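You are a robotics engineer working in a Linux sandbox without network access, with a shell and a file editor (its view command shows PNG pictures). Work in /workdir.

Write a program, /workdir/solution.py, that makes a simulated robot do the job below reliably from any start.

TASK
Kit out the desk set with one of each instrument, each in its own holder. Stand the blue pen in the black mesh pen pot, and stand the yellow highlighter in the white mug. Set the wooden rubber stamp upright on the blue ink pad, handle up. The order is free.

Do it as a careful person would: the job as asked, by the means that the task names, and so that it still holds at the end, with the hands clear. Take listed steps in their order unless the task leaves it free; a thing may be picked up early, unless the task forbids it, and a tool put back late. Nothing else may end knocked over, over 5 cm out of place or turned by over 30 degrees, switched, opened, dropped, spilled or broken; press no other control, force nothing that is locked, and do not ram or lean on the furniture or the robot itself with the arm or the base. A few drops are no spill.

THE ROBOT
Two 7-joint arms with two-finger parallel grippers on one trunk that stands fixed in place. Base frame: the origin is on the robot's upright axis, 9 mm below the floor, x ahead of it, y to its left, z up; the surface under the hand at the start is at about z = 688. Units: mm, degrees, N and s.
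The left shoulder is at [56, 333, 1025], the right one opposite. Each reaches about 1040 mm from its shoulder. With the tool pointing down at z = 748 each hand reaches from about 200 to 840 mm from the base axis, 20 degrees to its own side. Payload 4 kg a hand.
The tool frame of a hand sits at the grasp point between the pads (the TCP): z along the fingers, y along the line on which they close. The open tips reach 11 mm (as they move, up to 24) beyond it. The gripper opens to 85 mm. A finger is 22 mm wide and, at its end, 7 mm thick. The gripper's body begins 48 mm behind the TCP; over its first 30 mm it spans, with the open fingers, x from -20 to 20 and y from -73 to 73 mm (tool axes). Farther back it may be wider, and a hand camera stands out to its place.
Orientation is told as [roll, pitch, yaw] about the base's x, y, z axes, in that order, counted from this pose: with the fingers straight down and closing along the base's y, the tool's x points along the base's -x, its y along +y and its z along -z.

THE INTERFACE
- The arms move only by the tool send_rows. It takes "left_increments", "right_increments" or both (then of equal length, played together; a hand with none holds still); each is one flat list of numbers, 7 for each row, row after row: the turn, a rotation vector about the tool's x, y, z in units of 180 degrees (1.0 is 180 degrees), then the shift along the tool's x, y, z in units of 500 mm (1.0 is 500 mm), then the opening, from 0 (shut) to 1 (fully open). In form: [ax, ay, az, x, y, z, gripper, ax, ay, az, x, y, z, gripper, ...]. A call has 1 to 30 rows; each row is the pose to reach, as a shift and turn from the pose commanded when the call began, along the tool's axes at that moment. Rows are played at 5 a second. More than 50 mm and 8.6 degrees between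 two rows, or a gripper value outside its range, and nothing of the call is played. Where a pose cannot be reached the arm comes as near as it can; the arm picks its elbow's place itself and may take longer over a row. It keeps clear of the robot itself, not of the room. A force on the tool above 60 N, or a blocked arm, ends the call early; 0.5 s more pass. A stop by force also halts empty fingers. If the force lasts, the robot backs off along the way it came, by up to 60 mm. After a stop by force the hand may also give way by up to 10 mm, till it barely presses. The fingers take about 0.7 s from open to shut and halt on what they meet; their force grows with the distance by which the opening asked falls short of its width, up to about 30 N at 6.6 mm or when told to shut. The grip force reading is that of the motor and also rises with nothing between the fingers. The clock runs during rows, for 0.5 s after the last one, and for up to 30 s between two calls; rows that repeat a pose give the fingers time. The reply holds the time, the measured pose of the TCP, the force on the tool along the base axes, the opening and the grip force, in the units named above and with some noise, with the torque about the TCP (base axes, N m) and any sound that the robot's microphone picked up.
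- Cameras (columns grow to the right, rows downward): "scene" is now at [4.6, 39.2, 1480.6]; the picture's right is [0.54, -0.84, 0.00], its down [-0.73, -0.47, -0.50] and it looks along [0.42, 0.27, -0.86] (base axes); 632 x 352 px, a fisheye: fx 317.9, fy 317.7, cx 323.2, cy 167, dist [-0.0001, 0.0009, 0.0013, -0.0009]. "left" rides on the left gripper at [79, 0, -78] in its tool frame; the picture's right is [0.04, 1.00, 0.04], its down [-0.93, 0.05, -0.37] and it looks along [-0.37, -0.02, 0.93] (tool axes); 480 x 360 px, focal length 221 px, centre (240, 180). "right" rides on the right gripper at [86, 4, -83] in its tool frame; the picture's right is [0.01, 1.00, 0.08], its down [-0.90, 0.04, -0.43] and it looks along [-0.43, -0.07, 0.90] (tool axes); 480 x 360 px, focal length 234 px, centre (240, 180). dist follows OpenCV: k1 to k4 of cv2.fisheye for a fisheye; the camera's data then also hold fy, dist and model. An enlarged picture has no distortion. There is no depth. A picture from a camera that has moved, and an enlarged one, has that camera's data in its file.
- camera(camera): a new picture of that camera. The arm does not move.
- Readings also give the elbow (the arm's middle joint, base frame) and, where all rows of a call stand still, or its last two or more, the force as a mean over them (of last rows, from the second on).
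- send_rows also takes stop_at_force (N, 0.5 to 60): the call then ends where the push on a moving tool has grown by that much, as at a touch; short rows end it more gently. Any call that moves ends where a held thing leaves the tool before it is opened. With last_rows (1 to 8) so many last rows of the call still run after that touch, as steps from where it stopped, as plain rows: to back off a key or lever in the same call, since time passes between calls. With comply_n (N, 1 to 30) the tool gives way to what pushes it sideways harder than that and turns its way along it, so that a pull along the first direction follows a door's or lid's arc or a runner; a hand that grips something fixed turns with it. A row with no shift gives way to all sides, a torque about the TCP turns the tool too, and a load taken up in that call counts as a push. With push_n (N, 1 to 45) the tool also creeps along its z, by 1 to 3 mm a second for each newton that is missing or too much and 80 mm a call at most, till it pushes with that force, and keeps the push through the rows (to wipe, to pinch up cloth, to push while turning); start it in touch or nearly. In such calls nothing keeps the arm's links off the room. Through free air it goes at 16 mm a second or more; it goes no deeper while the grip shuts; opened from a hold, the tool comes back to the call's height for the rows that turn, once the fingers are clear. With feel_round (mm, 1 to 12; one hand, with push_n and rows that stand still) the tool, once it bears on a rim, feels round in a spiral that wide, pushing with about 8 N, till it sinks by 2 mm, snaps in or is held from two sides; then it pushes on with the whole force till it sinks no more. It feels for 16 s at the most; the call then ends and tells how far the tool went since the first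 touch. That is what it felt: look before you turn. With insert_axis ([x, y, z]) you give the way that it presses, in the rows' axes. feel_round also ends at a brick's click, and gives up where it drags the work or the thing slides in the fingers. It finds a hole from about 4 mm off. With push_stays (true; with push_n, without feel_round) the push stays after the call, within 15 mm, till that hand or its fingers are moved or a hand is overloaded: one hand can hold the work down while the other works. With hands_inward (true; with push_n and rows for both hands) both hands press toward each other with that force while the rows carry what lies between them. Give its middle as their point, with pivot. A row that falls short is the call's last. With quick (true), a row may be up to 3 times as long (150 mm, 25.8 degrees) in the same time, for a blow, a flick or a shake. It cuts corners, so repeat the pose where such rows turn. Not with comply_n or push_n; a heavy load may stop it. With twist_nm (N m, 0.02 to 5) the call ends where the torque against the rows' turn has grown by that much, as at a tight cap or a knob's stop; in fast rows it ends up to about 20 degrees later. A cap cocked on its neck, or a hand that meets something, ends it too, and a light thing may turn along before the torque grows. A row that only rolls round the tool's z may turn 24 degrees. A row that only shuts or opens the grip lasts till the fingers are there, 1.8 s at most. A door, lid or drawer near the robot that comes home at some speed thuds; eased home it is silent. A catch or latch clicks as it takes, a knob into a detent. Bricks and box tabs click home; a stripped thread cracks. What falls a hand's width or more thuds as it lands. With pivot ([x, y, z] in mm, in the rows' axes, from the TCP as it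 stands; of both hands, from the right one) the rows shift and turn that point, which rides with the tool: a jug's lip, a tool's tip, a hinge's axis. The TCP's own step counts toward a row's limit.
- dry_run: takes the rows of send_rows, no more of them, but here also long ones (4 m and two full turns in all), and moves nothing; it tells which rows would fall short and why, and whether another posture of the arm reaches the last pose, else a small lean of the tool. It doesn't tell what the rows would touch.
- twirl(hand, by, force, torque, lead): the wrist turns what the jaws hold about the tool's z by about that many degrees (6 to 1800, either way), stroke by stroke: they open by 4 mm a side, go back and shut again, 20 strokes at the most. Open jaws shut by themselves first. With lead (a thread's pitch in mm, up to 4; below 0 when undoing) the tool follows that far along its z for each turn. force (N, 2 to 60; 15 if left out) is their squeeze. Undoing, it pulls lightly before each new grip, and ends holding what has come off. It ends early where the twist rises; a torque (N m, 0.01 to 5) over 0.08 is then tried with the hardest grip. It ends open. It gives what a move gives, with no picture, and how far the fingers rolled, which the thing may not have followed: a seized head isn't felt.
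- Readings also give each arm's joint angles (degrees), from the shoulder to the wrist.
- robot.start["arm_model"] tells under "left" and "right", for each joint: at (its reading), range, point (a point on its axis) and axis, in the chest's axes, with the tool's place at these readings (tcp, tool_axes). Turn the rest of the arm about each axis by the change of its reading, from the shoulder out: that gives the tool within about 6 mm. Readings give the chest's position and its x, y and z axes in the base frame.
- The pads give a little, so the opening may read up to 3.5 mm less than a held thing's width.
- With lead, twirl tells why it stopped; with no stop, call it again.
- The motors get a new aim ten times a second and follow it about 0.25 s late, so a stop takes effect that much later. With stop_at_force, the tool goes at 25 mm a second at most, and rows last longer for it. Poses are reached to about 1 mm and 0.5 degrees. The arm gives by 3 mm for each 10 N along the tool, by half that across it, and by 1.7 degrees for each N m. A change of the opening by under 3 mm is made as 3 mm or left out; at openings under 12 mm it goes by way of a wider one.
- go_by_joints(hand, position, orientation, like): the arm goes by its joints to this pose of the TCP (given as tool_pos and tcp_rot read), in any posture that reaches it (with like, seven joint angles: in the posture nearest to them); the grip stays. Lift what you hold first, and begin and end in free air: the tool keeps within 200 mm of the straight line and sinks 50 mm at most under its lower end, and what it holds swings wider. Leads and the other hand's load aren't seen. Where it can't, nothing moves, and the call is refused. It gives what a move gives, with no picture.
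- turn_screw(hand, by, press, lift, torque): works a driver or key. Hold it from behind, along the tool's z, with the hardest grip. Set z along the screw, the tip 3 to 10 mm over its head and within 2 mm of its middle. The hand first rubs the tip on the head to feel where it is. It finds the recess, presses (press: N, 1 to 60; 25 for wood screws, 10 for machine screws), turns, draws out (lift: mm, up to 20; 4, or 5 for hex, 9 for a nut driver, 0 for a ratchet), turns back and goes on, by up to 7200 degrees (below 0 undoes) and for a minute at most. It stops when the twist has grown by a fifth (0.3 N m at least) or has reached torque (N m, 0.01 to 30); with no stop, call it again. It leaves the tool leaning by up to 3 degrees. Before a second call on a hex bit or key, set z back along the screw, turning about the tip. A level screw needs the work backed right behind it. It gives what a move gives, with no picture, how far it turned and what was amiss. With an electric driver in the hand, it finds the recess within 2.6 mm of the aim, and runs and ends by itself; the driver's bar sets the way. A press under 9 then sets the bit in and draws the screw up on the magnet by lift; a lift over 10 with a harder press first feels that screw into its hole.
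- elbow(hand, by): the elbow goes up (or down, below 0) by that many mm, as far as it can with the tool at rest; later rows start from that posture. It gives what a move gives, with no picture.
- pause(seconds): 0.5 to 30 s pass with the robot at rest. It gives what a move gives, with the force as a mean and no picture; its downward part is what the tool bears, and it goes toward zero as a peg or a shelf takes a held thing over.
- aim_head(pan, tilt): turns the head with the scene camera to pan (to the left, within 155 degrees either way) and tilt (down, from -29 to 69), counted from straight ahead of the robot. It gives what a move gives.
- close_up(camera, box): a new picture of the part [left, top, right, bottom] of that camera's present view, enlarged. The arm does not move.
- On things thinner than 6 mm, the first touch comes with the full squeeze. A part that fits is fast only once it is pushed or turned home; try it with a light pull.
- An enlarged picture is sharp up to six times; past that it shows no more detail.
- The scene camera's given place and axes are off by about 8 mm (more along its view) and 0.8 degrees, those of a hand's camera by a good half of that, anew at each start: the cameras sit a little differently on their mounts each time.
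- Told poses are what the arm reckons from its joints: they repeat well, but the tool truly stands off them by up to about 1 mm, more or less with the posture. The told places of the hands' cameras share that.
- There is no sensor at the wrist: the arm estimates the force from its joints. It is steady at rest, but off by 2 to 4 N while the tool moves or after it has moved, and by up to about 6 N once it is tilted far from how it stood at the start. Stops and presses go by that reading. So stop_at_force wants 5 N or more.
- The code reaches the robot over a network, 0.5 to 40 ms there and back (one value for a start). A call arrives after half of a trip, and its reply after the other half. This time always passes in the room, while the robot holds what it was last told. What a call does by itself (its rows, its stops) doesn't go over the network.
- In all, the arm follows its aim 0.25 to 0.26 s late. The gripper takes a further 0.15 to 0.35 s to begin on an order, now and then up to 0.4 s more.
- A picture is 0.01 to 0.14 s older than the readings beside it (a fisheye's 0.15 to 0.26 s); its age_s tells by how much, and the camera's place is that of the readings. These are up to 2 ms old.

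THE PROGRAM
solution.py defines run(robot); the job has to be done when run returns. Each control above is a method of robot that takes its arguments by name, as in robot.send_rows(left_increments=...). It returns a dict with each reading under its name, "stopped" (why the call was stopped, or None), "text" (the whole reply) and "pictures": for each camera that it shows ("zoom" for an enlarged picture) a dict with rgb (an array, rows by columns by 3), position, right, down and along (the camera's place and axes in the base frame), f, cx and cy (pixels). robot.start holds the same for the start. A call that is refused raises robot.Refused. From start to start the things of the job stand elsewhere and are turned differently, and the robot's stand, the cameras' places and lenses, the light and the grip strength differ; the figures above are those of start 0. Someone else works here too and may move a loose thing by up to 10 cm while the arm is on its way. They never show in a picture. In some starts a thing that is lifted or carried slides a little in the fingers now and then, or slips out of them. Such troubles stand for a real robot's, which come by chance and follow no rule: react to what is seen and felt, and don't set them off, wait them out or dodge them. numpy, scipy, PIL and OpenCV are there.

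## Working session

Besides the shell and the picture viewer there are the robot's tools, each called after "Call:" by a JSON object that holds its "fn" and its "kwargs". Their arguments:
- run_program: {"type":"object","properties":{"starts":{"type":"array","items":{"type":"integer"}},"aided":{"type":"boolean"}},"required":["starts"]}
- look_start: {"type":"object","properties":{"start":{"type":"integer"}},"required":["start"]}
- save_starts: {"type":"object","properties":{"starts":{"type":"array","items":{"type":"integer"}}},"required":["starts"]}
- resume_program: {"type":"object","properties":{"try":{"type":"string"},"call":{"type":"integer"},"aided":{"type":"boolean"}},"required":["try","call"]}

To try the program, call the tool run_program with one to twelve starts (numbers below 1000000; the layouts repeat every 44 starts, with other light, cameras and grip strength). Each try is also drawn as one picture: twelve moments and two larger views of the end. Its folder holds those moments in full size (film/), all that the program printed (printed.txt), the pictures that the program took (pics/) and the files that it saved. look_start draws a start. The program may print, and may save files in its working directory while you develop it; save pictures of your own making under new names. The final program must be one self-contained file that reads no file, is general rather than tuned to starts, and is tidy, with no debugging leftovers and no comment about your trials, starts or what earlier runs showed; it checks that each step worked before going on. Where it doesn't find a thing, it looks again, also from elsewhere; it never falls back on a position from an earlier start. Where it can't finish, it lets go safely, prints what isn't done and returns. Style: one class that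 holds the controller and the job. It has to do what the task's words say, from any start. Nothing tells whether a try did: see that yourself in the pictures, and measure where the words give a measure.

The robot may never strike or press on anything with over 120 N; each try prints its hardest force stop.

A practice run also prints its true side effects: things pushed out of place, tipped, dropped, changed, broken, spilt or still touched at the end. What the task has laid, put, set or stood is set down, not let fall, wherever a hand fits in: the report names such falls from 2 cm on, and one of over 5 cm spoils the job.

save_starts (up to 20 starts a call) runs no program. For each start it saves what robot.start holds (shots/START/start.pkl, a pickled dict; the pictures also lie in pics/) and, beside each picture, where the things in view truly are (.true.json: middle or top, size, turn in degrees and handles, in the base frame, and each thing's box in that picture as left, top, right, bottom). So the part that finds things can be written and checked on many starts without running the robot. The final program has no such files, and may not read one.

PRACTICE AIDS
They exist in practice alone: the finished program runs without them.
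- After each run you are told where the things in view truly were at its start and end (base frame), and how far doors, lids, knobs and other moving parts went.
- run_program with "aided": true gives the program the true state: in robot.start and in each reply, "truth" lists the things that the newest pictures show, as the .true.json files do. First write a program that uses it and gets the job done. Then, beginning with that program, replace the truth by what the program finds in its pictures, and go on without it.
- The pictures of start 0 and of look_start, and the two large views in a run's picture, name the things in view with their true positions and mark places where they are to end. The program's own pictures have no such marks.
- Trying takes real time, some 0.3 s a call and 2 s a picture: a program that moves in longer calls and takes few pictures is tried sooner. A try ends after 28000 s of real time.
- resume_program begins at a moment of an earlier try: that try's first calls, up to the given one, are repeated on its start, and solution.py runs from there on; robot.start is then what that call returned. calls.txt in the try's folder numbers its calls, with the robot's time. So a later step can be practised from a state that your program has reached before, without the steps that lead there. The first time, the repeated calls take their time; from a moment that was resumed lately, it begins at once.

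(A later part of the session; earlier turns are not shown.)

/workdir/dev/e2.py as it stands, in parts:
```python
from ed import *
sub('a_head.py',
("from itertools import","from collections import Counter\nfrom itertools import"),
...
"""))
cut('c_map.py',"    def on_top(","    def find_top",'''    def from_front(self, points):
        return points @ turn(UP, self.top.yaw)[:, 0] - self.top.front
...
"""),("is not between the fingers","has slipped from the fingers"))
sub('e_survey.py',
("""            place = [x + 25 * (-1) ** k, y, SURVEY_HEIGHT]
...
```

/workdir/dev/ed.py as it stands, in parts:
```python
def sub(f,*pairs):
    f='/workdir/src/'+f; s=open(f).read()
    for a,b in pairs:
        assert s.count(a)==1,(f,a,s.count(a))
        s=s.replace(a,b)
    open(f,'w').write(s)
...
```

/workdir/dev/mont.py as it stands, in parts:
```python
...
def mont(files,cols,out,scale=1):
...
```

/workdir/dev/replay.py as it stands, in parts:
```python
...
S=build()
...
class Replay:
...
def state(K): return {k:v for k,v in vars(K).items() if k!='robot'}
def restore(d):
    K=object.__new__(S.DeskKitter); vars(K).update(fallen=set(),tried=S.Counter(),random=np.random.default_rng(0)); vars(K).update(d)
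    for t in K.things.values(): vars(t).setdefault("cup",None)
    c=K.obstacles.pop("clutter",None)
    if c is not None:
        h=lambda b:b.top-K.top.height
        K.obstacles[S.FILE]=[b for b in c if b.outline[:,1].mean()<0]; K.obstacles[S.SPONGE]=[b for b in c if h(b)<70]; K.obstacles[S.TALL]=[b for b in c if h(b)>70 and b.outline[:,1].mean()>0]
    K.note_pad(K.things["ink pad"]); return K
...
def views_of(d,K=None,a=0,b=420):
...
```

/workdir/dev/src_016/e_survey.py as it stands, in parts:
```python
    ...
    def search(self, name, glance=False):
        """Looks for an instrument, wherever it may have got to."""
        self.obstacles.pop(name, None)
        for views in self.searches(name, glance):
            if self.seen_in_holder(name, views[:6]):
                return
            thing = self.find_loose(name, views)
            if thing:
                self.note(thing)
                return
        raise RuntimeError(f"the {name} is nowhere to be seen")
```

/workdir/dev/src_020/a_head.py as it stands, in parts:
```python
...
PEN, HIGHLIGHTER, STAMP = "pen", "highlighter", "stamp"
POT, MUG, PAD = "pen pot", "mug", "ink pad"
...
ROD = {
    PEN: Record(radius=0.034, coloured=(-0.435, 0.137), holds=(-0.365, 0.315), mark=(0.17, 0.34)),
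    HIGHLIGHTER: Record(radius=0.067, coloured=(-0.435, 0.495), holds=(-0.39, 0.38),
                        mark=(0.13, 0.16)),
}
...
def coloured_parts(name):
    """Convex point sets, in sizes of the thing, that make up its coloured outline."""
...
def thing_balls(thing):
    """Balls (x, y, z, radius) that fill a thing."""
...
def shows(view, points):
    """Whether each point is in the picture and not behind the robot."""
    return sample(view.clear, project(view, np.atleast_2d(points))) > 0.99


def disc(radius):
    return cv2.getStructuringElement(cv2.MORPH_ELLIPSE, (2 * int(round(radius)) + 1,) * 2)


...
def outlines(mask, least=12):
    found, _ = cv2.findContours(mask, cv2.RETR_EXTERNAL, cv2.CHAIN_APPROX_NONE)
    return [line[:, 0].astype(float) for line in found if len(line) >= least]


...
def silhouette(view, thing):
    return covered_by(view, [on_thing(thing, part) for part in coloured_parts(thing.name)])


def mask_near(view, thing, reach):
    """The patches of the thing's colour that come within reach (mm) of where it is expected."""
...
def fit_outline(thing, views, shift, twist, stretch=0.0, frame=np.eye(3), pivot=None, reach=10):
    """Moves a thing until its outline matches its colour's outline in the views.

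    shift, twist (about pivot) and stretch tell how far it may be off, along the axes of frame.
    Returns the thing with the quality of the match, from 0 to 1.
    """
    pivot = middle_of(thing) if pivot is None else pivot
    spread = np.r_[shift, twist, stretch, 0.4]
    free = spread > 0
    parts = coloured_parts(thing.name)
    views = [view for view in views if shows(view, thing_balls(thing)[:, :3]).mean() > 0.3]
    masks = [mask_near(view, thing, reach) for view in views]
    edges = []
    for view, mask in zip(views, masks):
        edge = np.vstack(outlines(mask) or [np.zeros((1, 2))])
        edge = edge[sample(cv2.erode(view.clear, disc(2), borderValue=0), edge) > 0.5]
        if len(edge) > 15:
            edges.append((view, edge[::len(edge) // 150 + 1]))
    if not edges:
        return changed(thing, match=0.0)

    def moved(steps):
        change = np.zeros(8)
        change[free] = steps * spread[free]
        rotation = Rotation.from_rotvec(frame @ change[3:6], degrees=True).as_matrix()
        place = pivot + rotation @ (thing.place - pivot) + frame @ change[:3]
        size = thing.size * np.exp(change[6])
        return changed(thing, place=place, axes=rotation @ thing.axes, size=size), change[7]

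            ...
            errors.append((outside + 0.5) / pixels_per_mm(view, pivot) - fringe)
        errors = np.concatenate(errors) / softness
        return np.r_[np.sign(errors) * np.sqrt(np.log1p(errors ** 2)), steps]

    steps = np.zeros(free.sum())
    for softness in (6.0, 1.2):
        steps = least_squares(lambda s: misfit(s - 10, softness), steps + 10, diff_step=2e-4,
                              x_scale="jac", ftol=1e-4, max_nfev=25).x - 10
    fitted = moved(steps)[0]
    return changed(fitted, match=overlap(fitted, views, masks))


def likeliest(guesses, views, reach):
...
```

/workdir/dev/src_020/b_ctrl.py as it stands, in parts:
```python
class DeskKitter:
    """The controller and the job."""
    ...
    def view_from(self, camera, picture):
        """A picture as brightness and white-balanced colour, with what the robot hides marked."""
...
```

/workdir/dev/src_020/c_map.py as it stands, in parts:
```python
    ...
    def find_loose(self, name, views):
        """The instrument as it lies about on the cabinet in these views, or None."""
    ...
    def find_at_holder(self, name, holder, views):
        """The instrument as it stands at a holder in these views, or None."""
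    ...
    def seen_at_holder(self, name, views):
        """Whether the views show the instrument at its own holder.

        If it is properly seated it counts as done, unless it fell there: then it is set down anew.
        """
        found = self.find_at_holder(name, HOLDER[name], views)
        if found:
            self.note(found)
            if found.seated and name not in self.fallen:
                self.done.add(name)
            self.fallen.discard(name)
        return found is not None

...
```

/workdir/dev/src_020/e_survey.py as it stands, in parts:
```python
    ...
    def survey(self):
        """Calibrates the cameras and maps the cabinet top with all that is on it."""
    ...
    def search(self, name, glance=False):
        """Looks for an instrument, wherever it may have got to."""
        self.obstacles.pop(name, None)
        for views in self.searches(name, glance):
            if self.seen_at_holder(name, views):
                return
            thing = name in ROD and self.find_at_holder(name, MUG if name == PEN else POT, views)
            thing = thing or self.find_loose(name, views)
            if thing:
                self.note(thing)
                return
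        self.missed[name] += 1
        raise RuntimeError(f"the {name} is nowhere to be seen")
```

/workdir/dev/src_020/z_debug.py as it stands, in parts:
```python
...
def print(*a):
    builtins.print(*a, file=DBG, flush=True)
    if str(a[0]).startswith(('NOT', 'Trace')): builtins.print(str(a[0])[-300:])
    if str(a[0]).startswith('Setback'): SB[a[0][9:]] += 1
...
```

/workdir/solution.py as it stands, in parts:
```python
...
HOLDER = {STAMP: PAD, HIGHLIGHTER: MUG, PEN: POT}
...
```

View /tmp/m.png

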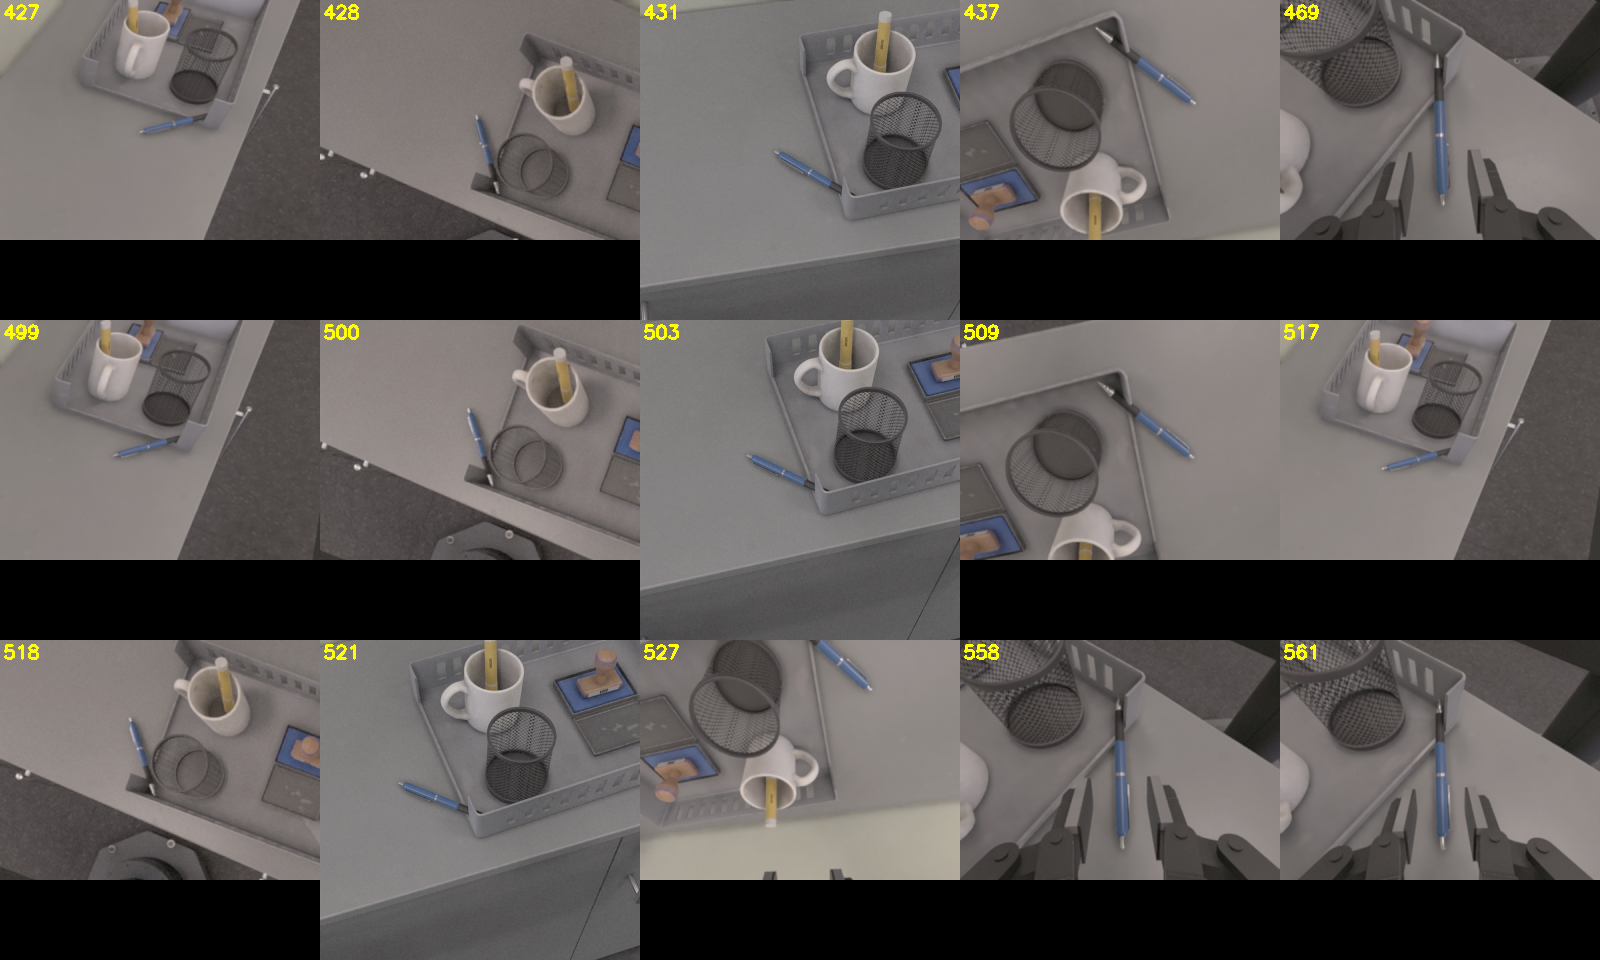

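```bash
cd /workdir && cp solution.py dev/final_021.py && dev/mk.sh && cat src/z_debug.py dev/replay.py
```

```text
1985 solution.py


# ======================= DEV ONLY
import time, pickle, traceback
np.set_printoptions(precision=1, suppress=True, linewidth=200)
TN = {STAMP: 'rubber stamp', PAD: 'ink pad_top', 'tray': 'out tray'}
import builtins
SB = Counter()
DBG = open('dbg.txt', 'w')
def print(*a):
    builtins.print(*a, file=DBG, flush=True)
    if str(a[0]).startswith(('NOT', 'Trace')): builtins.print(str(a[0])[-300:])
    if str(a[0]).startswith('Setback'): SB[a[0][9:]] += 1
class Tap:
    def __init__(s, robot):
        s.r = robot; s.start = robot.start; s.Refused = robot.Refused; s.log = []; s.T = {}; s.t = 0; s.upd(robot.start)
    def upd(s, r):
        s.t = r.get('time', s.t)
        for t in r.get('truth') or []:
            n = t['name'] + ('_top' if 'top' in t else ''); o = s.T.get(n); s.T[n] = t
            if o and 'centre' in t and n not in ('pen', 'highlighter', 'rubber stamp') and np.linalg.norm(np.subtract(t['centre'], o['centre'])) > 1.5:
                print('   !!! moved', n, np.subtract(t['centre'], o['centre']), round(t.get('yaw', 0) - o.get('yaw', 0)))
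    def __getattr__(s, n):
        def f(**kw):
            try: r = getattr(s.r, n)(**kw)
            except s.Refused as e:
                s.log.append((n, kw, str(e))); raise
            s.upd(r); c = dict(r); c.pop('text', None)
            c['pictures'] = {k: dict(p, rgb=cv2.imencode('.png', p['rgb'], [cv2.IMWRITE_PNG_COMPRESSION, 1])[1]) for k, p in (r.get('pictures') or {}).items()}
            s.log.append((n, kw, c))
            if r.get('stopped') and 'changed' not in r['stopped']: print(f'   #{len(s.log)} {n} STOP', r['stopped'][:150])
            if n == 'go_by_joints' and not r.get('stopped'):
                d = np.array(r[kw['hand'] + '_joint angles']) - kw['like']
                if np.abs(d).max() > 12: print('   posture off', d, np.array(kw['like']))
            return r
        return f
def versus(K, th):
    u = K.robot.T.get(TN.get(th.name, th.name))
    o = f"{th.name} {middle_of(th)} yaw {heading(th.axes[:, 0]):.0f} zz {th.axes[2, 2]:.2f} sz {th.size:.0f} m {getattr(th, 'match', 0):.2f}"
    if u: o += f" ERR {middle_of(th) - np.array(u.get('centre', u.get('top')))} dyaw {wrap(heading(th.axes[:, 0]) - u['yaw']):.0f} tilt {u.get('tilt')}"
    return o
def cupv(K, c):
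    u = K.robot.T.get(c.name); o = f"{c.name} {c.place} r {c.radius:.1f} m {c.match:.2f}"
    if u: o += f" ERR {np.r_[(c.place - u['centre'] + turn(UP, u['yaw'])[:, 0] * (u['size'][0] - u['size'][1]) / 2)[:2], c.rim - u['foot_top_z'][1]]}"
    return o
def tap(name, show):
    g = getattr(DeskKitter, name)
    def f(K, *a, **k):
        t = time.process_time(); r = g(K, *a, **k)
        print(f"#{len(K.robot.log)} t{K.robot.t:.0f} {name}({time.process_time() - t:.1f}s)", show(K, r, *a)); return r
    setattr(DeskKitter, name, f)
def pitch(h):
    d = -h.axes[:, 2] if h.name == STAMP else h.axes[:, 0] * np.sign((h.place - h.pinch) @ h.axes[:, 0])
    return np.degrees(np.arctan2(d[0], d[2]))
tap('survey', lambda K, r: f"{vars(K.top)} tray {K.things['tray'].place} {K.things['tray'].size:.0f} m {K.things['tray'].match:.2f} clutter {[int(b.top - K.top.height) for c in CLUTTER for b in K.obstacles[c]]} " + versus(K, K.things[PAD]))
tap('find_cup', lambda K, r, *a: cupv(K, r) + f' n{len(a[1])}')
tap('find_loose', lambda K, r, n, v: versus(K, r) if r else n + ' NONE')
tap('find_at_cup', lambda K, r, *a: (versus(K, r) if r else 'NONE') + str([v.camera for v in a[-1]]))
tap('find_on_pad', lambda K, r, *a: (versus(K, r) if r else 'NONE') + str([v.camera for v in a[-1]]))
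tap('follow', lambda K, r, *a: versus(K, r))
tap('follow_holder', lambda K, r, n, v: f"{r} " + (versus(K, K.things[PAD]) if n == PAD else ''))
tap('plan_nudge', lambda K, r, t: f"{r.hand} {r.cost:.0f} start {r.start} shift {r.shift} z {r.axes[:, 2]} x {r.axes[:, 0]}")
tap('plan', lambda K, r, t: t.name + ' NONE' if r is None else f"{t.name} {r.hand} cost {r.cost:.1f} gripcost {r.grip.cost:.1f} pitch {pitch(r.grip):.0f} open {r.opening:.0f} aside {bool(r.spots)} q {r.joints.round()}")
tap('descend', lambda K, r, h, *a: f"{r:.1f} F {K.readings[h + '_contact_force']} {bool(K.readings['stopped'])}")
tap('pick_up', lambda K, r, t, p: f"gap {K.gap(p.hand)} of {grip_width(t):.1f} held {K.held[p.hand].place}")
tap('inspect_hold', lambda K, r, h: f"gap {K.gap(h)} held {K.held[h].place} pitch {pitch(K.held[h]):.1f} " + versus(K, carried(K.held[h], *K.pose(h))))
tap('let_go', lambda K, r, h: '')
def run(robot):
    R = Tap(robot)
    try: DeskKitter(R).run()
    except Exception: print(traceback.format_exc())
    pickle.dump((robot.start, R.log), open('log.pkl', 'wb'))
    if SB: builtins.print(dict(SB))
    print('calls', len(R.log), 'time', R.t)
import sys,glob,types,pickle,time,os,cv2,numpy as np
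sys.path.insert(0,'/workdir/dev'); from mont import mont
np.set_printoptions(precision=1,suppress=True,linewidth=200)
def build():
    src=''.join(open(f).read() for f in sorted(glob.glob('/workdir/src/[a-y]_*.py')))
    m=types.ModuleType('sol'); open('/tmp/sol.py','w').write(src); exec(compile(src,'/tmp/sol.py','exec'),m.__dict__); return m
S=build()
class Ref(Exception): pass
def dec(r):
    r=dict(r); r['pictures']={k:dict(p,rgb=cv2.imdecode(p['rgb'],1)) for k,p in r['pictures'].items()}; return r
class Replay:
    Refused=Ref
    def __init__(s,d): s.start,s.L=pickle.load(open(f'/workdir/runs/{d}/log.pkl','rb')); s.i=0
    def __getattr__(s,n):
        def f(**kw):
            m,k,r=s.L[s.i]; s.i+=1; assert m==n,(s.i,m,n)
            if isinstance(r,str): raise Ref(r)
            return dec(r)
        return f
def state(K): return {k:v for k,v in vars(K).items() if k!='robot'}
def restore(d):
    K=object.__new__(S.DeskKitter); vars(K).update(fallen=set(),tried=S.Counter(),random=np.random.default_rng(0)); vars(K).update(d)
    for t in K.things.values(): vars(t).setdefault("cup",None)
    c=K.obstacles.pop("clutter",None)
    if c is not None:
        h=lambda b:b.top-K.top.height
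        K.obstacles[S.FILE]=[b for b in c if b.outline[:,1].mean()<0]; K.obstacles[S.SPONGE]=[b for b in c if h(b)<70]; K.obstacles[S.TALL]=[b for b in c if h(b)>70 and b.outline[:,1].mean()>0]
    K.note_pad(K.things["ink pad"]); return K
def draw(K,title=''):
    im=np.full((330,640,3),255,np.uint8); px=lambda P:np.round(np.c_[960-np.array(P)[:,1],1000-np.array(P)[:,0]]/3).astype(np.int32)
    for n,bs in K.obstacles.items():
        for b in bs: cv2.polylines(im,[px(b.outline)],True,(0,0,255) if n in S.CLUTTER else (0,0,0))
    cv2.putText(im,title+str([int(b.top-K.top.height) for c in S.CLUTTER for b in K.obstacles[c]]),(5,15),0,.5,(255,0,0)); return im
def views_of(d,K=None,a=0,b=420):
    st,L=pickle.load(open(f'/workdir/runs/{d}/log.pkl','rb'))
    K=K or restore(pickle.load(open('/workdir/maps/'+d.split('start')[1]+'.pkl','rb'))); K.readings=st; V=[]; T={}
    for i,(n,kw,r) in enumerate(L,1):
        if isinstance(r,str): continue
        for t in r.get('truth') or []: T[t['name']+('_top' if 'top' in t else '')]=t
        if i>b: break
        if n in("camera","close_up"):
            if i<a: continue
            p=list(dec(r)['pictures'].values())[0]
            if 'dist' in p: continue
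            v=K.view_from(kw['camera'],p); v.rgb=p['rgb']; v.i=i; v.plain=n=='camera'; v.T=dict(T); v.readings=K.readings; V.append(v)
        else: K.readings=r
    return K,V
if __name__=='__main__':
    os.makedirs('/workdir/maps',exist_ok=True); out=[]
    for d in sys.argv[1:]:
        K=S.DeskKitter(Replay(d)); K.survey(); K.readings.pop('pictures'); pickle.dump(state(K),open('/workdir/maps/'+d.split('start')[1]+'.pkl','wb')); out.append(draw(K,d))
    mont(out,3,'/workdir/dev/m1.png')
```

Call:
{"fn": "run_program", "kwargs": {"starts": [65], "aided": true}}

```text
start 65: the program ran to its end; ended at 503 s after 449 calls; force stops 0; side effects: none; picture: runs/022_start65/film.png
truly, at the start (base frame, mm): pen middle [442.0, -125.0, 710.0], turned 160.0 degrees; pen pot middle [449.0, -264.0, 759.0], turned 90.0 degrees; highlighter middle [605.0, -599.0, 713.0], turned -39.0 degrees; mug middle [561.0, -256.0, 755.0], turned 90.0 degrees; rubber stamp middle [596.0, 77.0, 742.0], turned -103.0 degrees; ink pad top [545.0, -427.0, 721.0], turned 90.0 degrees; ink pad middle [511.0, -428.0, 716.0], turned 90.0 degrees; out tray middle [511.0, -356.0, 738.0], turned -180.0 degrees
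truly, at the end (base frame, mm): pen middle [473.0, -273.0, 785.0], turned -13.0 degrees; pen pot middle [449.0, -262.0, 759.0], turned 90.0 degrees; highlighter middle [580.0, -277.0, 775.0], turned 178.0 degrees; mug middle [561.0, -255.0, 755.0], turned 90.0 degrees; rubber stamp middle [545.0, -427.0, 759.0], turned -89.0 degrees; ink pad top [545.0, -426.0, 721.0], turned 90.0 degrees; surface cleaner trigger middle [557.0, 532.0, 921.0], turned to -0.0 degrees (shut 0.0, open 20.0); surface cleaner middle [550.0, 498.0, 834.0], turned -102.0 degrees
truly, parts that move: surface cleaner trigger turns from 0 (shut) to 20 (open) degrees: -0 at the start, -0 to -0 on the way, -0 at the end; right stationery cupboard door turns from 0 (shut) to 108 (open) degrees: 0 at the start, 0 to 0 on the way, 0 at the end; middle stationery cupboard door turns from 0 (shut) to 108 (open) degrees: 0 at the start, 0 to 0 on the way, 0 at the end
{'the highlighter has slipped from the fingers': 1}
```

```bash
cd /workdir && python3 dev/replay.py 022_start65 && cat > dev/t20.py <<'E'
from replay import *
import json
K,V=views_of('022_start65',a=440,b=449)
def load(run,k,cam):
    p=json.load(open(f'/workdir/runs/{run}/pics/{k:03d}_zoom.json')); p['rgb']=cv2.imread(f'/workdir/runs/{run}/pics/{k:03d}_zoom.png')[...,::-1]
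    v=K.view_from(cam,p); v.rgb=p['rgb']; v.i=k; return v
def show(v,ths):
    im=(255*(v.rgb[...,::-1]/255.)**0.6).astype(np.uint8).copy()
    im[v.clear<0.5]//=2
    for th,c in zip(ths,((0,0,255),(0,255,0),(255,0,255))):
        if th: cv2.drawContours(im,cv2.findContours(S.silhouette(v,th),cv2.RETR_EXTERNAL,cv2.CHAIN_APPROX_NONE)[0],-1,c,1)
    return cv2.resize(im,(440,int(440*im.shape[0]/im.shape[1])),interpolation=cv2.INTER_AREA)
if __name__=='__main__':
    for n in ('stamp','highlighter'): print(K.seen_at_holder(n,V[-9:]))
    K.obstacles.pop('pen'); out=[]
    for ks in ((427,428,431),(499,500,503),(517,518,521)):
        vs=[load('021_start65',k,c) for k,c in zip(ks,('left','right','scene'))]
        r=[K.find_at_holder('pen','pen pot',vs),K.find_at_holder('pen','mug',vs),K.find_loose('pen',vs)]
        print([(t.place,round(t.match,2),getattr(t,'seated',None)) if t else None for t in r])
        out+=[show(v,r) for v in vs]
    mont(out,3,'/tmp/m.png')
E
cd dev && python3 t20.py
```

```text
True
True
[(array([ 441.1, -199.6,  785.8]), np.float64(0.76), np.False_), None, (array([ 447.3, -161.3,  716.8]), np.float64(0.83), None)]
[(array([ 439.2, -199. ,  785.1]), np.float64(0.71), np.False_), None, (array([ 444.8, -161.1,  716.7]), np.float64(0.85), None)]
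[(array([ 439.4, -199.2,  785.4]), np.float64(0.72), np.False_), None, (array([ 444.2, -161.8,  716.9]), np.float64(0.85), None)]
```

View /tmp/m.png

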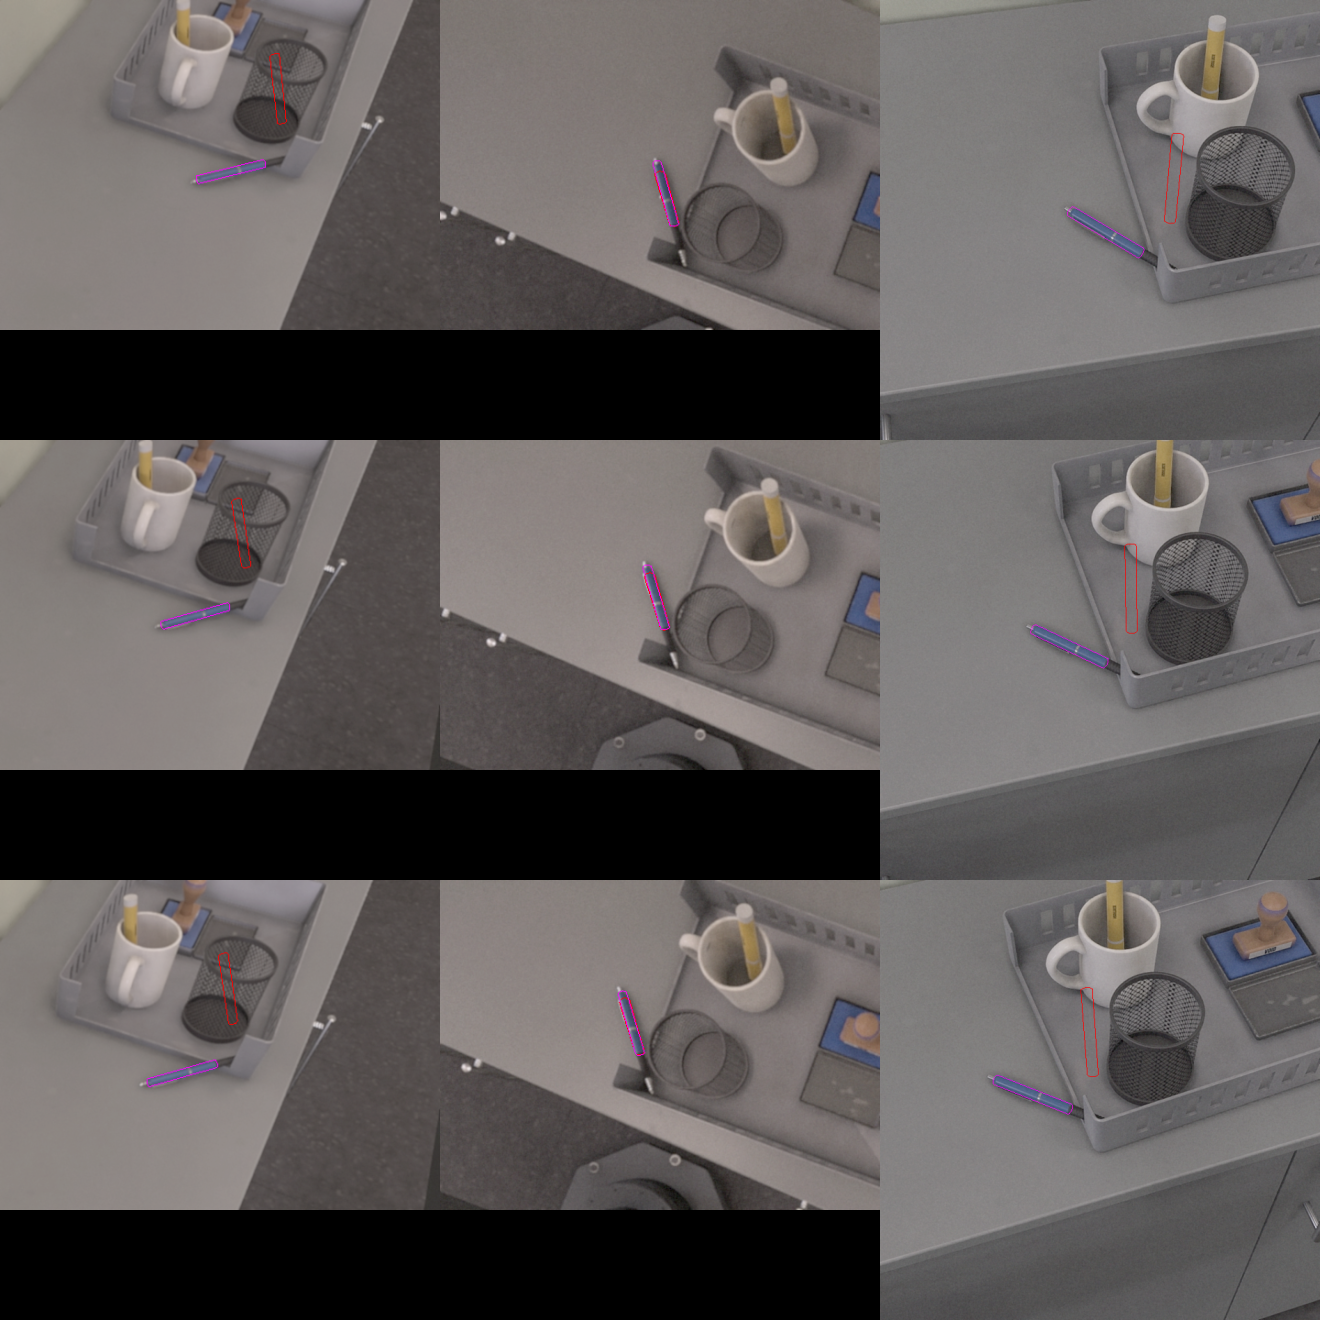

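```bash
cd /workdir && cat dev/t13.py; echo ------; cat dev/t15.py; echo -----; cat dev/ed.py; ls maps; ls -d runs/*/ | while read d; do [ -f $d/log.pkl ] && echo -n "$(basename $d) "; done; df -h . | tail -1
```

```text
from replay import *
for k in range(1,20):
    f=f'/workdir/maps/{k}.pkl'
    K=restore(pickle.load(open(f,'rb'))); W,T=pickle.load(open(f'/workdir/tv/{k}.pkl','rb'))
    K.top.height=K.things[S.PAD].place[2]-S.PAD_TOP; t0=time.process_time(); ok=K.find_holders(W)
    z=T['out tray']['foot_top_z'][0]; print(k,ok,f'{time.process_time()-t0:.0f}s top',round(K.top.height-z,1),end=' ')
    for n in (S.MUG,S.POT):
        c=K.things[n]; u=T[n]
        print(n,(c.place - u['centre'] + S.turn(S.UP, u['yaw'])[:, 0] * (u['size'][0] - u['size'][1]) / 2)[:2],f"rim {c.rim-u['foot_top_z'][1]:.1f} r {c.radius-u['size'][1]/2:.1f} m {c.match:.2f}",end=' | ')
    t=K.things['tray']; print((t.place-T['out tray']['centre'])[:2],round(t.size-T['out tray']['size'][1]),round(t.match,2))
    pickle.dump(state(K),open(f,'wb'))
------
from t7 import *
for k,P in ((12,[((749.6,295.3),31,90),((858.9,198),-26,90),((858.9,198),154,90),((888,167.5),-54,90),((888,167.5),126,90)]),(17,[((534,208),116+180,108),((582.7,91.9),136+180,108),((641.7,126.3),-4,90)])):
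    K=load(k); K.obstacles.pop('pen')
    for p,yaw,tilt in P:
        R=S.turn(S.UP,yaw)@(S.turn([1,0,0],90) if tilt==90 else S.turn([0,1,0],108)); t=S.changed(K.things['stamp'],axes=R,place=np.zeros(3)); t.place=np.r_[p,0]-S.middle_of(t); t.place[2]+=K.top.height-S.underside(t); K.note(t)
        t0=time.time(); r=K.plan(t); print(k,p,'knob',R[:,2],end=' ')
        if r: print(r.hand,round(r.cost),round(r.grip.cost),bool(r.spots),f'{time.time()-t0:.1f}s'); continue
        try: r=K.plan_nudge(t); print('nudge',r.hand,round(r.cost),r.shift,r.axes[:,2],f'{time.time()-t0:.1f}s')
        except RuntimeError as e: print(e,f'{time.time()-t0:.1f}s')
    print(K.top,K.things['tray'].place)
-----
def sub(f,*pairs):
    f='/workdir/src/'+f; s=open(f).read()
    for a,b in pairs:
        assert s.count(a)==1,(f,a,s.count(a))
        s=s.replace(a,b)
    open(f,'w').write(s)
def cut(f,a,b,new):
    f='/workdir/src/'+f; s=open(f).read(); assert s.count(a)==1,(a,s.count(a)); i=s.index(a); j=s.index(b,i+1) if b else len(s)
    open(f,'w').write(s[:i]+new+s[j:])
0.pkl
1.pkl
10.pkl
11.pkl
12.pkl
13.pkl
14.pkl
15.pkl
16.pkl
17.pkl
18.pkl
19.pkl
2.pkl
20.pkl
21.pkl
22.pkl
24.pkl
3.pkl
4.pkl
5.pkl
6.pkl
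65.pkl
7.pkl
8.pkl
9.pkl
003_start0 004_start0 007_start0 008_start3 008_start4 009_start1 009_start11 009_start12 009_start22 009_start23 009_start24 009_start25 009_start27 009_start3 009_start4 009_start5 009_start9 010_start0 010_start1 011_start0 014_start0 015_start1 015_start2 015_start3 015_start4 015_start5 015_start6 015_start7 015_start8 016_start10 016_start11 016_start12 016_start13 016_start14 016_start15 016_start16 016_start17 016_start18 016_start19 016_start7 016_start9 017_start11 017_start12 017_start13 017_start14 017_start16 017_start17 017_start19 017_start20 017_start21 017_start22 017_start24 019_start22 019_start23 019_start25 019_start26 019_start27 019_start28 019_start29 019_start30 019_start31 022_start65 /dev/vda        252G   11G   72G  13% /
```

```bash
cd /workdir/dev && python3 - <<'E'
from ed import *
sub('a_head.py',
("""def disc(radius):""",'''def showing(thing, views):
    return [view for view in views if shows(view, thing_balls(thing)[:, :3]).mean() > 0.3]


def disc(radius):'''),
("""    parts = coloured_parts(thing.name)
    views = [view for view in views if shows(view, thing_balls(thing)[:, :3]).mean() > 0.3]
    masks = [mask_near(view, thing, reach) for view in views]
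    edges = []
    for view, mask in zip(views, masks):
        edge = np.vstack(outlines(mask) or [np.zeros((1, 2))])
""","""    parts, edges = coloured_parts(thing.name), []
    for view in showing(thing, views):
        edge = np.vstack(outlines(mask_near(view, thing, reach)) or [np.zeros((1, 2))])
"""),
("""    fitted = moved(steps)[0]
""","""    fitted = moved(steps)[0]
    views = showing(fitted, views)
    masks = [mask_near(view, thing, reach) for view in views]
"""))
sub('c_map.py',
("""                self.done.add(name)
            self.fallen.discard(name)
""","""                self.done.add(name)
"""))
sub('e_survey.py',
("""            if self.seen_at_holder(name, views):
                return
            thing = name in ROD and self.find_at_holder(name, MUG if name == PEN else POT, views)
            thing = thing or self.find_loose(name, views)
""","""            thing = self.find_loose(name, views)
            lying_rod = name in ROD and thing and abs(thing.axes[2, 0]) < 0.5
            if not lying_rod and self.seen_at_holder(name, views):
                return
            if not lying_rod and name in ROD:
                thing = self.find_at_holder(name, MUG if name == PEN else POT, views) or thing
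"""))
E
python3 t20.py
cat > t21.py <<'E'
# final review views of logged runs: holder finds and loose finds
from replay import *
for d in sys.argv[1:]:
    k=d.split('start')[1]; f=f'/workdir/maps/r_{d}.pkl'
    if not os.path.exists(f):
        try: K=S.DeskKitter(Replay(d)); K.survey(); K.readings.pop('pictures'); pickle.dump(state(K),open(f,'wb'))
        except AssertionError as e: print(d,'diverged',e); continue
    K=restore(pickle.load(open(f,'rb'))); n=len(Replay(d).L); miss=set(K.astray)
    K,V=views_of(d,K,a=n-15,b=n); o=d+' '+str(miss or '')
    for j,name in enumerate(S.HOLDER):
        vs=V[-9:][3*j:3*j+3]; K.obstacles.pop(name,None)
        l=K.find_loose(name,vs); r=K.seen_at_holder(name,vs)
        o+=f" | {name[:3]} {name in K.done} {K.things[name].match:.2f} loose "+(f"{l.match:.2f} z{l.axes[2,0]:.2f}" if l else '-')
    print(o,flush=True)
E
(python3 t21.py $(cd ../runs; ls -d 019* 022*) > /tmp/a.txt 2>&1 &
python3 t21.py 017_start1{1,2,3,4,6,7,9} 017_start2{0,1,2,4} > /tmp/b.txt 2>&1; wait); cat /tmp/a.txt /tmp/b.txt
```

```text
True
True
[None, None, (array([ 447.3, -161.3,  716.8]), np.float64(0.83), None)]
[None, None, (array([ 444.8, -161.1,  716.7]), np.float64(0.85), None)]
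[None, None, (array([ 444.2, -161.8,  716.9]), np.float64(0.85), None)]
019_start22  | sta True 0.76 loose 0.75 z0.00 | hig True 0.88 loose - | pen True 0.88 loose -
Traceback (most recent call last):
  File "/workdir/dev/t21.py", line 13, in <module>
    o+=f" | {name[:3]} {name in K.done} {K.things[name].match:.2f} loose "+(f"{l.match:.2f} z{l.axes[2,0]:.2f}" if l else '-')
                                         ~~~~~~~~^^^^^^
KeyError: 'stamp'
017_start11  | sta True 0.74 loose 0.73 z0.00 | hig True 0.85 loose - | pen True 0.79 loose -
017_start12  | sta True 0.76 loose 0.75 z0.00 | hig True 0.88 loose - | pen True 0.78 loose 0.75 z0.97
017_start13  | sta True 0.82 loose 0.81 z0.00 | hig True 0.84 loose 0.59 z0.97 | pen True 0.87 loose 0.82 z-0.99
017_start14  | sta True 0.73 loose 0.73 z0.00 | hig True 0.90 loose - | pen True 0.75 loose -
017_start16  | sta True 0.75 loose 0.75 z0.00 | hig True 0.84 loose - | pen True 0.85 loose 0.77 z-0.97
017_start17  | sta True 0.75 loose 0.75 z0.00 | hig True 0.82 loose - | pen True 0.85 loose 0.74 z-0.98
017_start19  | sta True 0.78 loose 0.78 z0.00 | hig True 0.74 loose - | pen True 0.89 loose 0.83 z-0.98
017_start20  | sta True 0.75 loose 0.75 z0.00 | hig True 0.81 loose - | pen True 0.80 loose 0.76 z-0.98
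017_start21  | sta True 0.71 loose 0.75 z0.00 | hig True 0.81 loose - | pen True 0.78 loose -
017_start22  | sta False 0.88 loose - | hig False 0.91 loose - | pen False 0.84 loose -
017_start24  | sta True 0.80 loose 0.79 z0.00 | hig True 0.90 loose - | pen True 0.81 loose -
```

```bash
cd /workdir/dev && sed -i "s/^    K,V=views_of(d,K,a=n-15,b=n)/    K.things.setdefault('stamp',S.Record(name='stamp',size=82.,cup=None,match=0)); K,V=views_of(d,K,a=n-15,b=n)/" t21.py && (python3 t21.py 019_start2{3,5,6,7,8} > /tmp/a.txt 2>&1 &
python3 t21.py 019_start{29,30,31} 022_start65 > /tmp/b.txt 2>&1; wait); cat /tmp/a.txt /tmp/b.txt
cd /workdir && cat > src/zz_test.py <<'E'

_run = DeskKitter.run
def run2(K):
    _run(K)
    print('==== RESEAT')
    K.done.clear(); K.fallen = set(HOLDER); K.astray = set(HOLDER)
    _run(K)
DeskKitter.run = run2
E
cat src/[a-z]_*.py src/zz_test.py > solution.py; mv src/zz_test.py dev/zz_reseat.py; python3 -c "import solution"; rm -rf __pycache__ dbg.txt
```

```text
019_start23 {'stamp'} | sta True 0.74 loose 0.74 z0.00 | hig True 0.84 loose - | pen True 0.81 loose 0.60 z0.98
019_start25  | sta True 0.81 loose 0.81 z0.00 | hig True 0.89 loose 0.73 z-0.97 | pen True 0.87 loose 0.86 z-0.98
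019_start26  | sta True 0.80 loose 0.79 z0.00 | hig True 0.82 loose - | pen True 0.78 loose 0.75 z-0.98
019_start27  | sta True 0.78 loose 0.77 z0.00 | hig True 0.90 loose 0.60 z-0.95 | pen True 0.85 loose 0.81 z-0.98
019_start28  | sta True 0.74 loose 0.73 z0.00 | hig True 0.86 loose 0.61 z-0.97 | pen True 0.76 loose 0.73 z-0.97
019_start29  | sta True 0.77 loose 0.77 z0.00 | hig True 0.91 loose 0.70 z-0.97 | pen True 0.84 loose -
019_start30  | sta True 0.78 loose 0.78 z0.00 | hig True 0.82 loose - | pen True 0.80 loose 0.75 z-0.99
019_start31  | sta True 0.79 loose 0.80 z0.00 | hig True 0.89 loose 0.64 z-0.94 | pen True 0.64 loose -
022_start65  | sta True 0.73 loose 0.75 z0.00 | hig True 0.78 loose - | pen True 0.74 loose -
```

Call:
{"fn": "run_program", "kwargs": {"starts": [68,69,70,71], "aided": true}}

```text
start 68: the program ran to its end; ended at 1697 s after 1234 calls; force stops 0; side effects: none; picture: runs/023_start68/film.png
truly, at the start (base frame, mm): pen middle [641.0, 480.0, 790.0], turned -32.0 degrees; pen pot middle [461.0, 289.0, 844.0], turned 82.0 degrees; highlighter middle [416.0, -262.0, 793.0], turned 31.0 degrees; mug middle [577.0, 281.0, 837.0], turned 82.0 degrees; rubber stamp middle [530.0, 667.0, 826.0], turned -21.0 degrees; ink pad top [540.0, 107.0, 804.0], turned 82.0 degrees; surface cleaner trigger middle [450.0, 773.0, 1024.0], turned to -0.0 degrees (shut 0.0, open 20.0); surface cleaner middle [487.0, 760.0, 928.0], turned -19.0 degrees; sponge middle [434.0, 537.0, 802.0]; ink pad middle [501.0, 112.0, 797.0], turned 82.0 degrees; out tray middle [511.0, 186.0, 819.0], turned 172.0 degrees
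truly, at the end (base frame, mm): pen middle [470.0, 260.0, 873.0], turned 106.0 degrees; pen pot middle [461.0, 288.0, 844.0], turned 82.0 degrees; highlighter middle [581.0, 281.0, 858.0], turned 75.0 degrees; mug middle [577.0, 281.0, 837.0], turned 82.0 degrees; rubber stamp middle [539.0, 109.0, 845.0], turned -97.0 degrees; ink pad top [540.0, 107.0, 804.0], turned 82.0 degrees; surface cleaner trigger middle [450.0, 773.0, 1024.0], turned to -0.0 degrees (shut 0.0, open 20.0); magazine file middle [594.0, -631.0, 942.0], turned -88.0 degrees; sponge middle [434.0, 537.0, 802.0]; surface cleaner middle [487.0, 760.0, 928.0], turned -19.0 degrees
truly, parts that move: surface cleaner trigger turns from 0 (shut) to 20 (open) degrees: -0 at the start, -0 to -0 on the way, -0 at the end; right stationery cupboard door turns from 0 (shut) to 108 (open) degrees: 0 at the start, 0 to 0 on the way, 0 at the end
NOT DONE: pen to the pen pot
{'the stamp is no longer where it was': 1, 'the highlighter is no longer where it was': 1, 'the pen is no longer where it was': 24}

start 69: the program ran to its end; ended at 710 s after 718 calls; force stops 0; side effects: none; picture: runs/023_start69/film.png
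truly, at the start (base frame, mm): pen middle [423.0, 179.0, 690.0], turned -175.0 degrees; pen pot middle [405.0, 60.0, 736.0], turned 90.0 degrees; highlighter middle [430.0, -387.0, 694.0], turned 116.0 degrees; mug middle [505.0, 68.0, 736.0], turned 90.0 degrees; rubber stamp middle [500.0, 400.0, 721.0], turned 36.0 degrees; ink pad top [492.0, -86.0, 701.0], turned 90.0 degrees; ink pad middle [459.0, -86.0, 696.0], turned 90.0 degrees; out tray middle [459.0, -22.0, 715.0], turned 180.0 degrees; sponge middle [292.0, 518.0, 700.0]
truly, at the end (base frame, mm): pen middle [423.0, 48.0, 759.0], turned -35.0 degrees; pen pot middle [405.0, 60.0, 736.0], turned 90.0 degrees; highlighter middle [519.0, 65.0, 756.0], turned 46.0 degrees; mug middle [505.0, 68.0, 736.0], turned 90.0 degrees; rubber stamp middle [492.0, -86.0, 737.0], turned -91.0 degrees; ink pad top [492.0, -86.0, 701.0], turned 90.0 degrees; surface cleaner trigger middle [405.0, 698.0, 895.0], turned to -0.0 degrees (shut 0.0, open 20.0)
truly, parts that move: surface cleaner trigger turns from 0 (shut) to 20 (open) degrees: -0 at the start, -0 to -0 on the way, -0 at the end; right stationery cupboard door turns from 0 (shut) to 108 (open) degrees: 0 at the start, 0 to 0 on the way, 0 at the end; middle stationery cupboard door turns from 0 (shut) to 108 (open) degrees: 0 at the start, 0 to 0 on the way, 0 at the end
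{'the pen has slipped from the fingers': 1, 'the fingers did not close on the highlighter': 1}

start 70: the program ran to its end; ended at 1818 s after 1399 calls; force stops 0; side effects: none; picture: runs/023_start70/film.png
truly, at the start (base frame, mm): pen middle [342.0, 243.0, 689.0], turned 167.0 degrees; pen pot middle [358.0, 67.0, 733.0], turned 93.0 degrees; highlighter middle [318.0, -291.0, 692.0], turned -175.0 degrees; mug middle [457.0, 73.0, 731.0], turned 93.0 degrees; rubber stamp middle [471.0, 228.0, 721.0], turned 105.0 degrees; ink pad top [449.0, -80.0, 701.0], turned 91.0 degrees; ink pad middle [416.0, -80.0, 695.0], turned 91.0 degrees; out tray middle [415.0, -17.0, 714.0], turned -179.0 degrees
truly, at the end (base frame, mm): pen middle [342.0, 83.0, 755.0], turned 134.0 degrees; pen pot middle [358.0, 67.0, 733.0], turned 93.0 degrees; highlighter middle [473.0, 46.0, 750.0], turned 148.0 degrees; mug middle [457.0, 73.0, 731.0], turned 93.0 degrees; rubber stamp middle [454.0, -84.0, 737.0], turned 91.0 degrees; ink pad top [449.0, -80.0, 701.0], turned 91.0 degrees; surface cleaner trigger middle [410.0, 699.0, 894.0], turned to -0.0 degrees (shut 0.0, open 20.0)
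truly, parts that move: surface cleaner trigger turns from 0 (shut) to 20 (open) degrees: -0 at the start, -0 to -0 on the way, -0 at the end; right stationery cupboard door turns from 0 (shut) to 108 (open) degrees: 0 at the start, 0 to 0 on the way, 0 at the end; middle stationery cupboard door turns from 0 (shut) to 108 (open) degrees: 0 at the start, 0 to 0 on the way, 0 at the end
NOT DONE: highlighter to the mug
{'the pen is no longer where it was': 1, 'the highlighter is no longer where it was': 24}

start 71: the program ran to its end; ended at 2640 s after 1819 calls; force stops 0; side effects: none; picture: runs/023_start71/film.png
truly, at the start (base frame, mm): pen middle [490.0, 64.0, 707.0], turned -79.0 degrees; pen pot middle [614.0, 22.0, 756.0], turned 103.0 degrees; highlighter middle [685.0, -359.0, 711.0], turned 130.0 degrees; mug middle [711.0, 54.0, 754.0], turned 103.0 degrees; rubber stamp middle [578.0, 344.0, 740.0], turned -151.0 degrees; ink pad top [734.0, -101.0, 719.0], turned 103.0 degrees; sponge middle [542.0, 522.0, 718.0]
truly, at the end (base frame, mm): pen middle [622.0, -4.0, 782.0], turned 109.0 degrees; pen pot middle [614.0, 22.0, 756.0], turned 104.0 degrees; highlighter middle [715.0, 15.0, 774.0], turned -89.0 degrees; mug middle [711.0, 54.0, 754.0], turned 104.0 degrees; rubber stamp middle [731.0, -103.0, 756.0], turned -76.0 degrees; ink pad top [735.0, -101.0, 719.0], turned 104.0 degrees
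truly, parts that move: surface cleaner trigger turns from 0 (shut) to 20 (open) degrees: -0 at the start, -0 to -0 on the way, -0 at the end; middle stationery cupboard door turns from 0 (shut) to 108 (open) degrees: 0 at the start, 0 to 0 on the way, 0 at the end; right stationery cupboard door turns from 0 (shut) to 108 (open) degrees: 0 at the start, 0 to 0 on the way, 0 at the end
NOT DONE: pen to the pen pot
{'the stamp has slipped from the fingers': 1, 'the highlighter has slipped from the fingers': 3, 'the highlighter is no longer where it was': 2, 'the pen is no longer where it was': 24}
```

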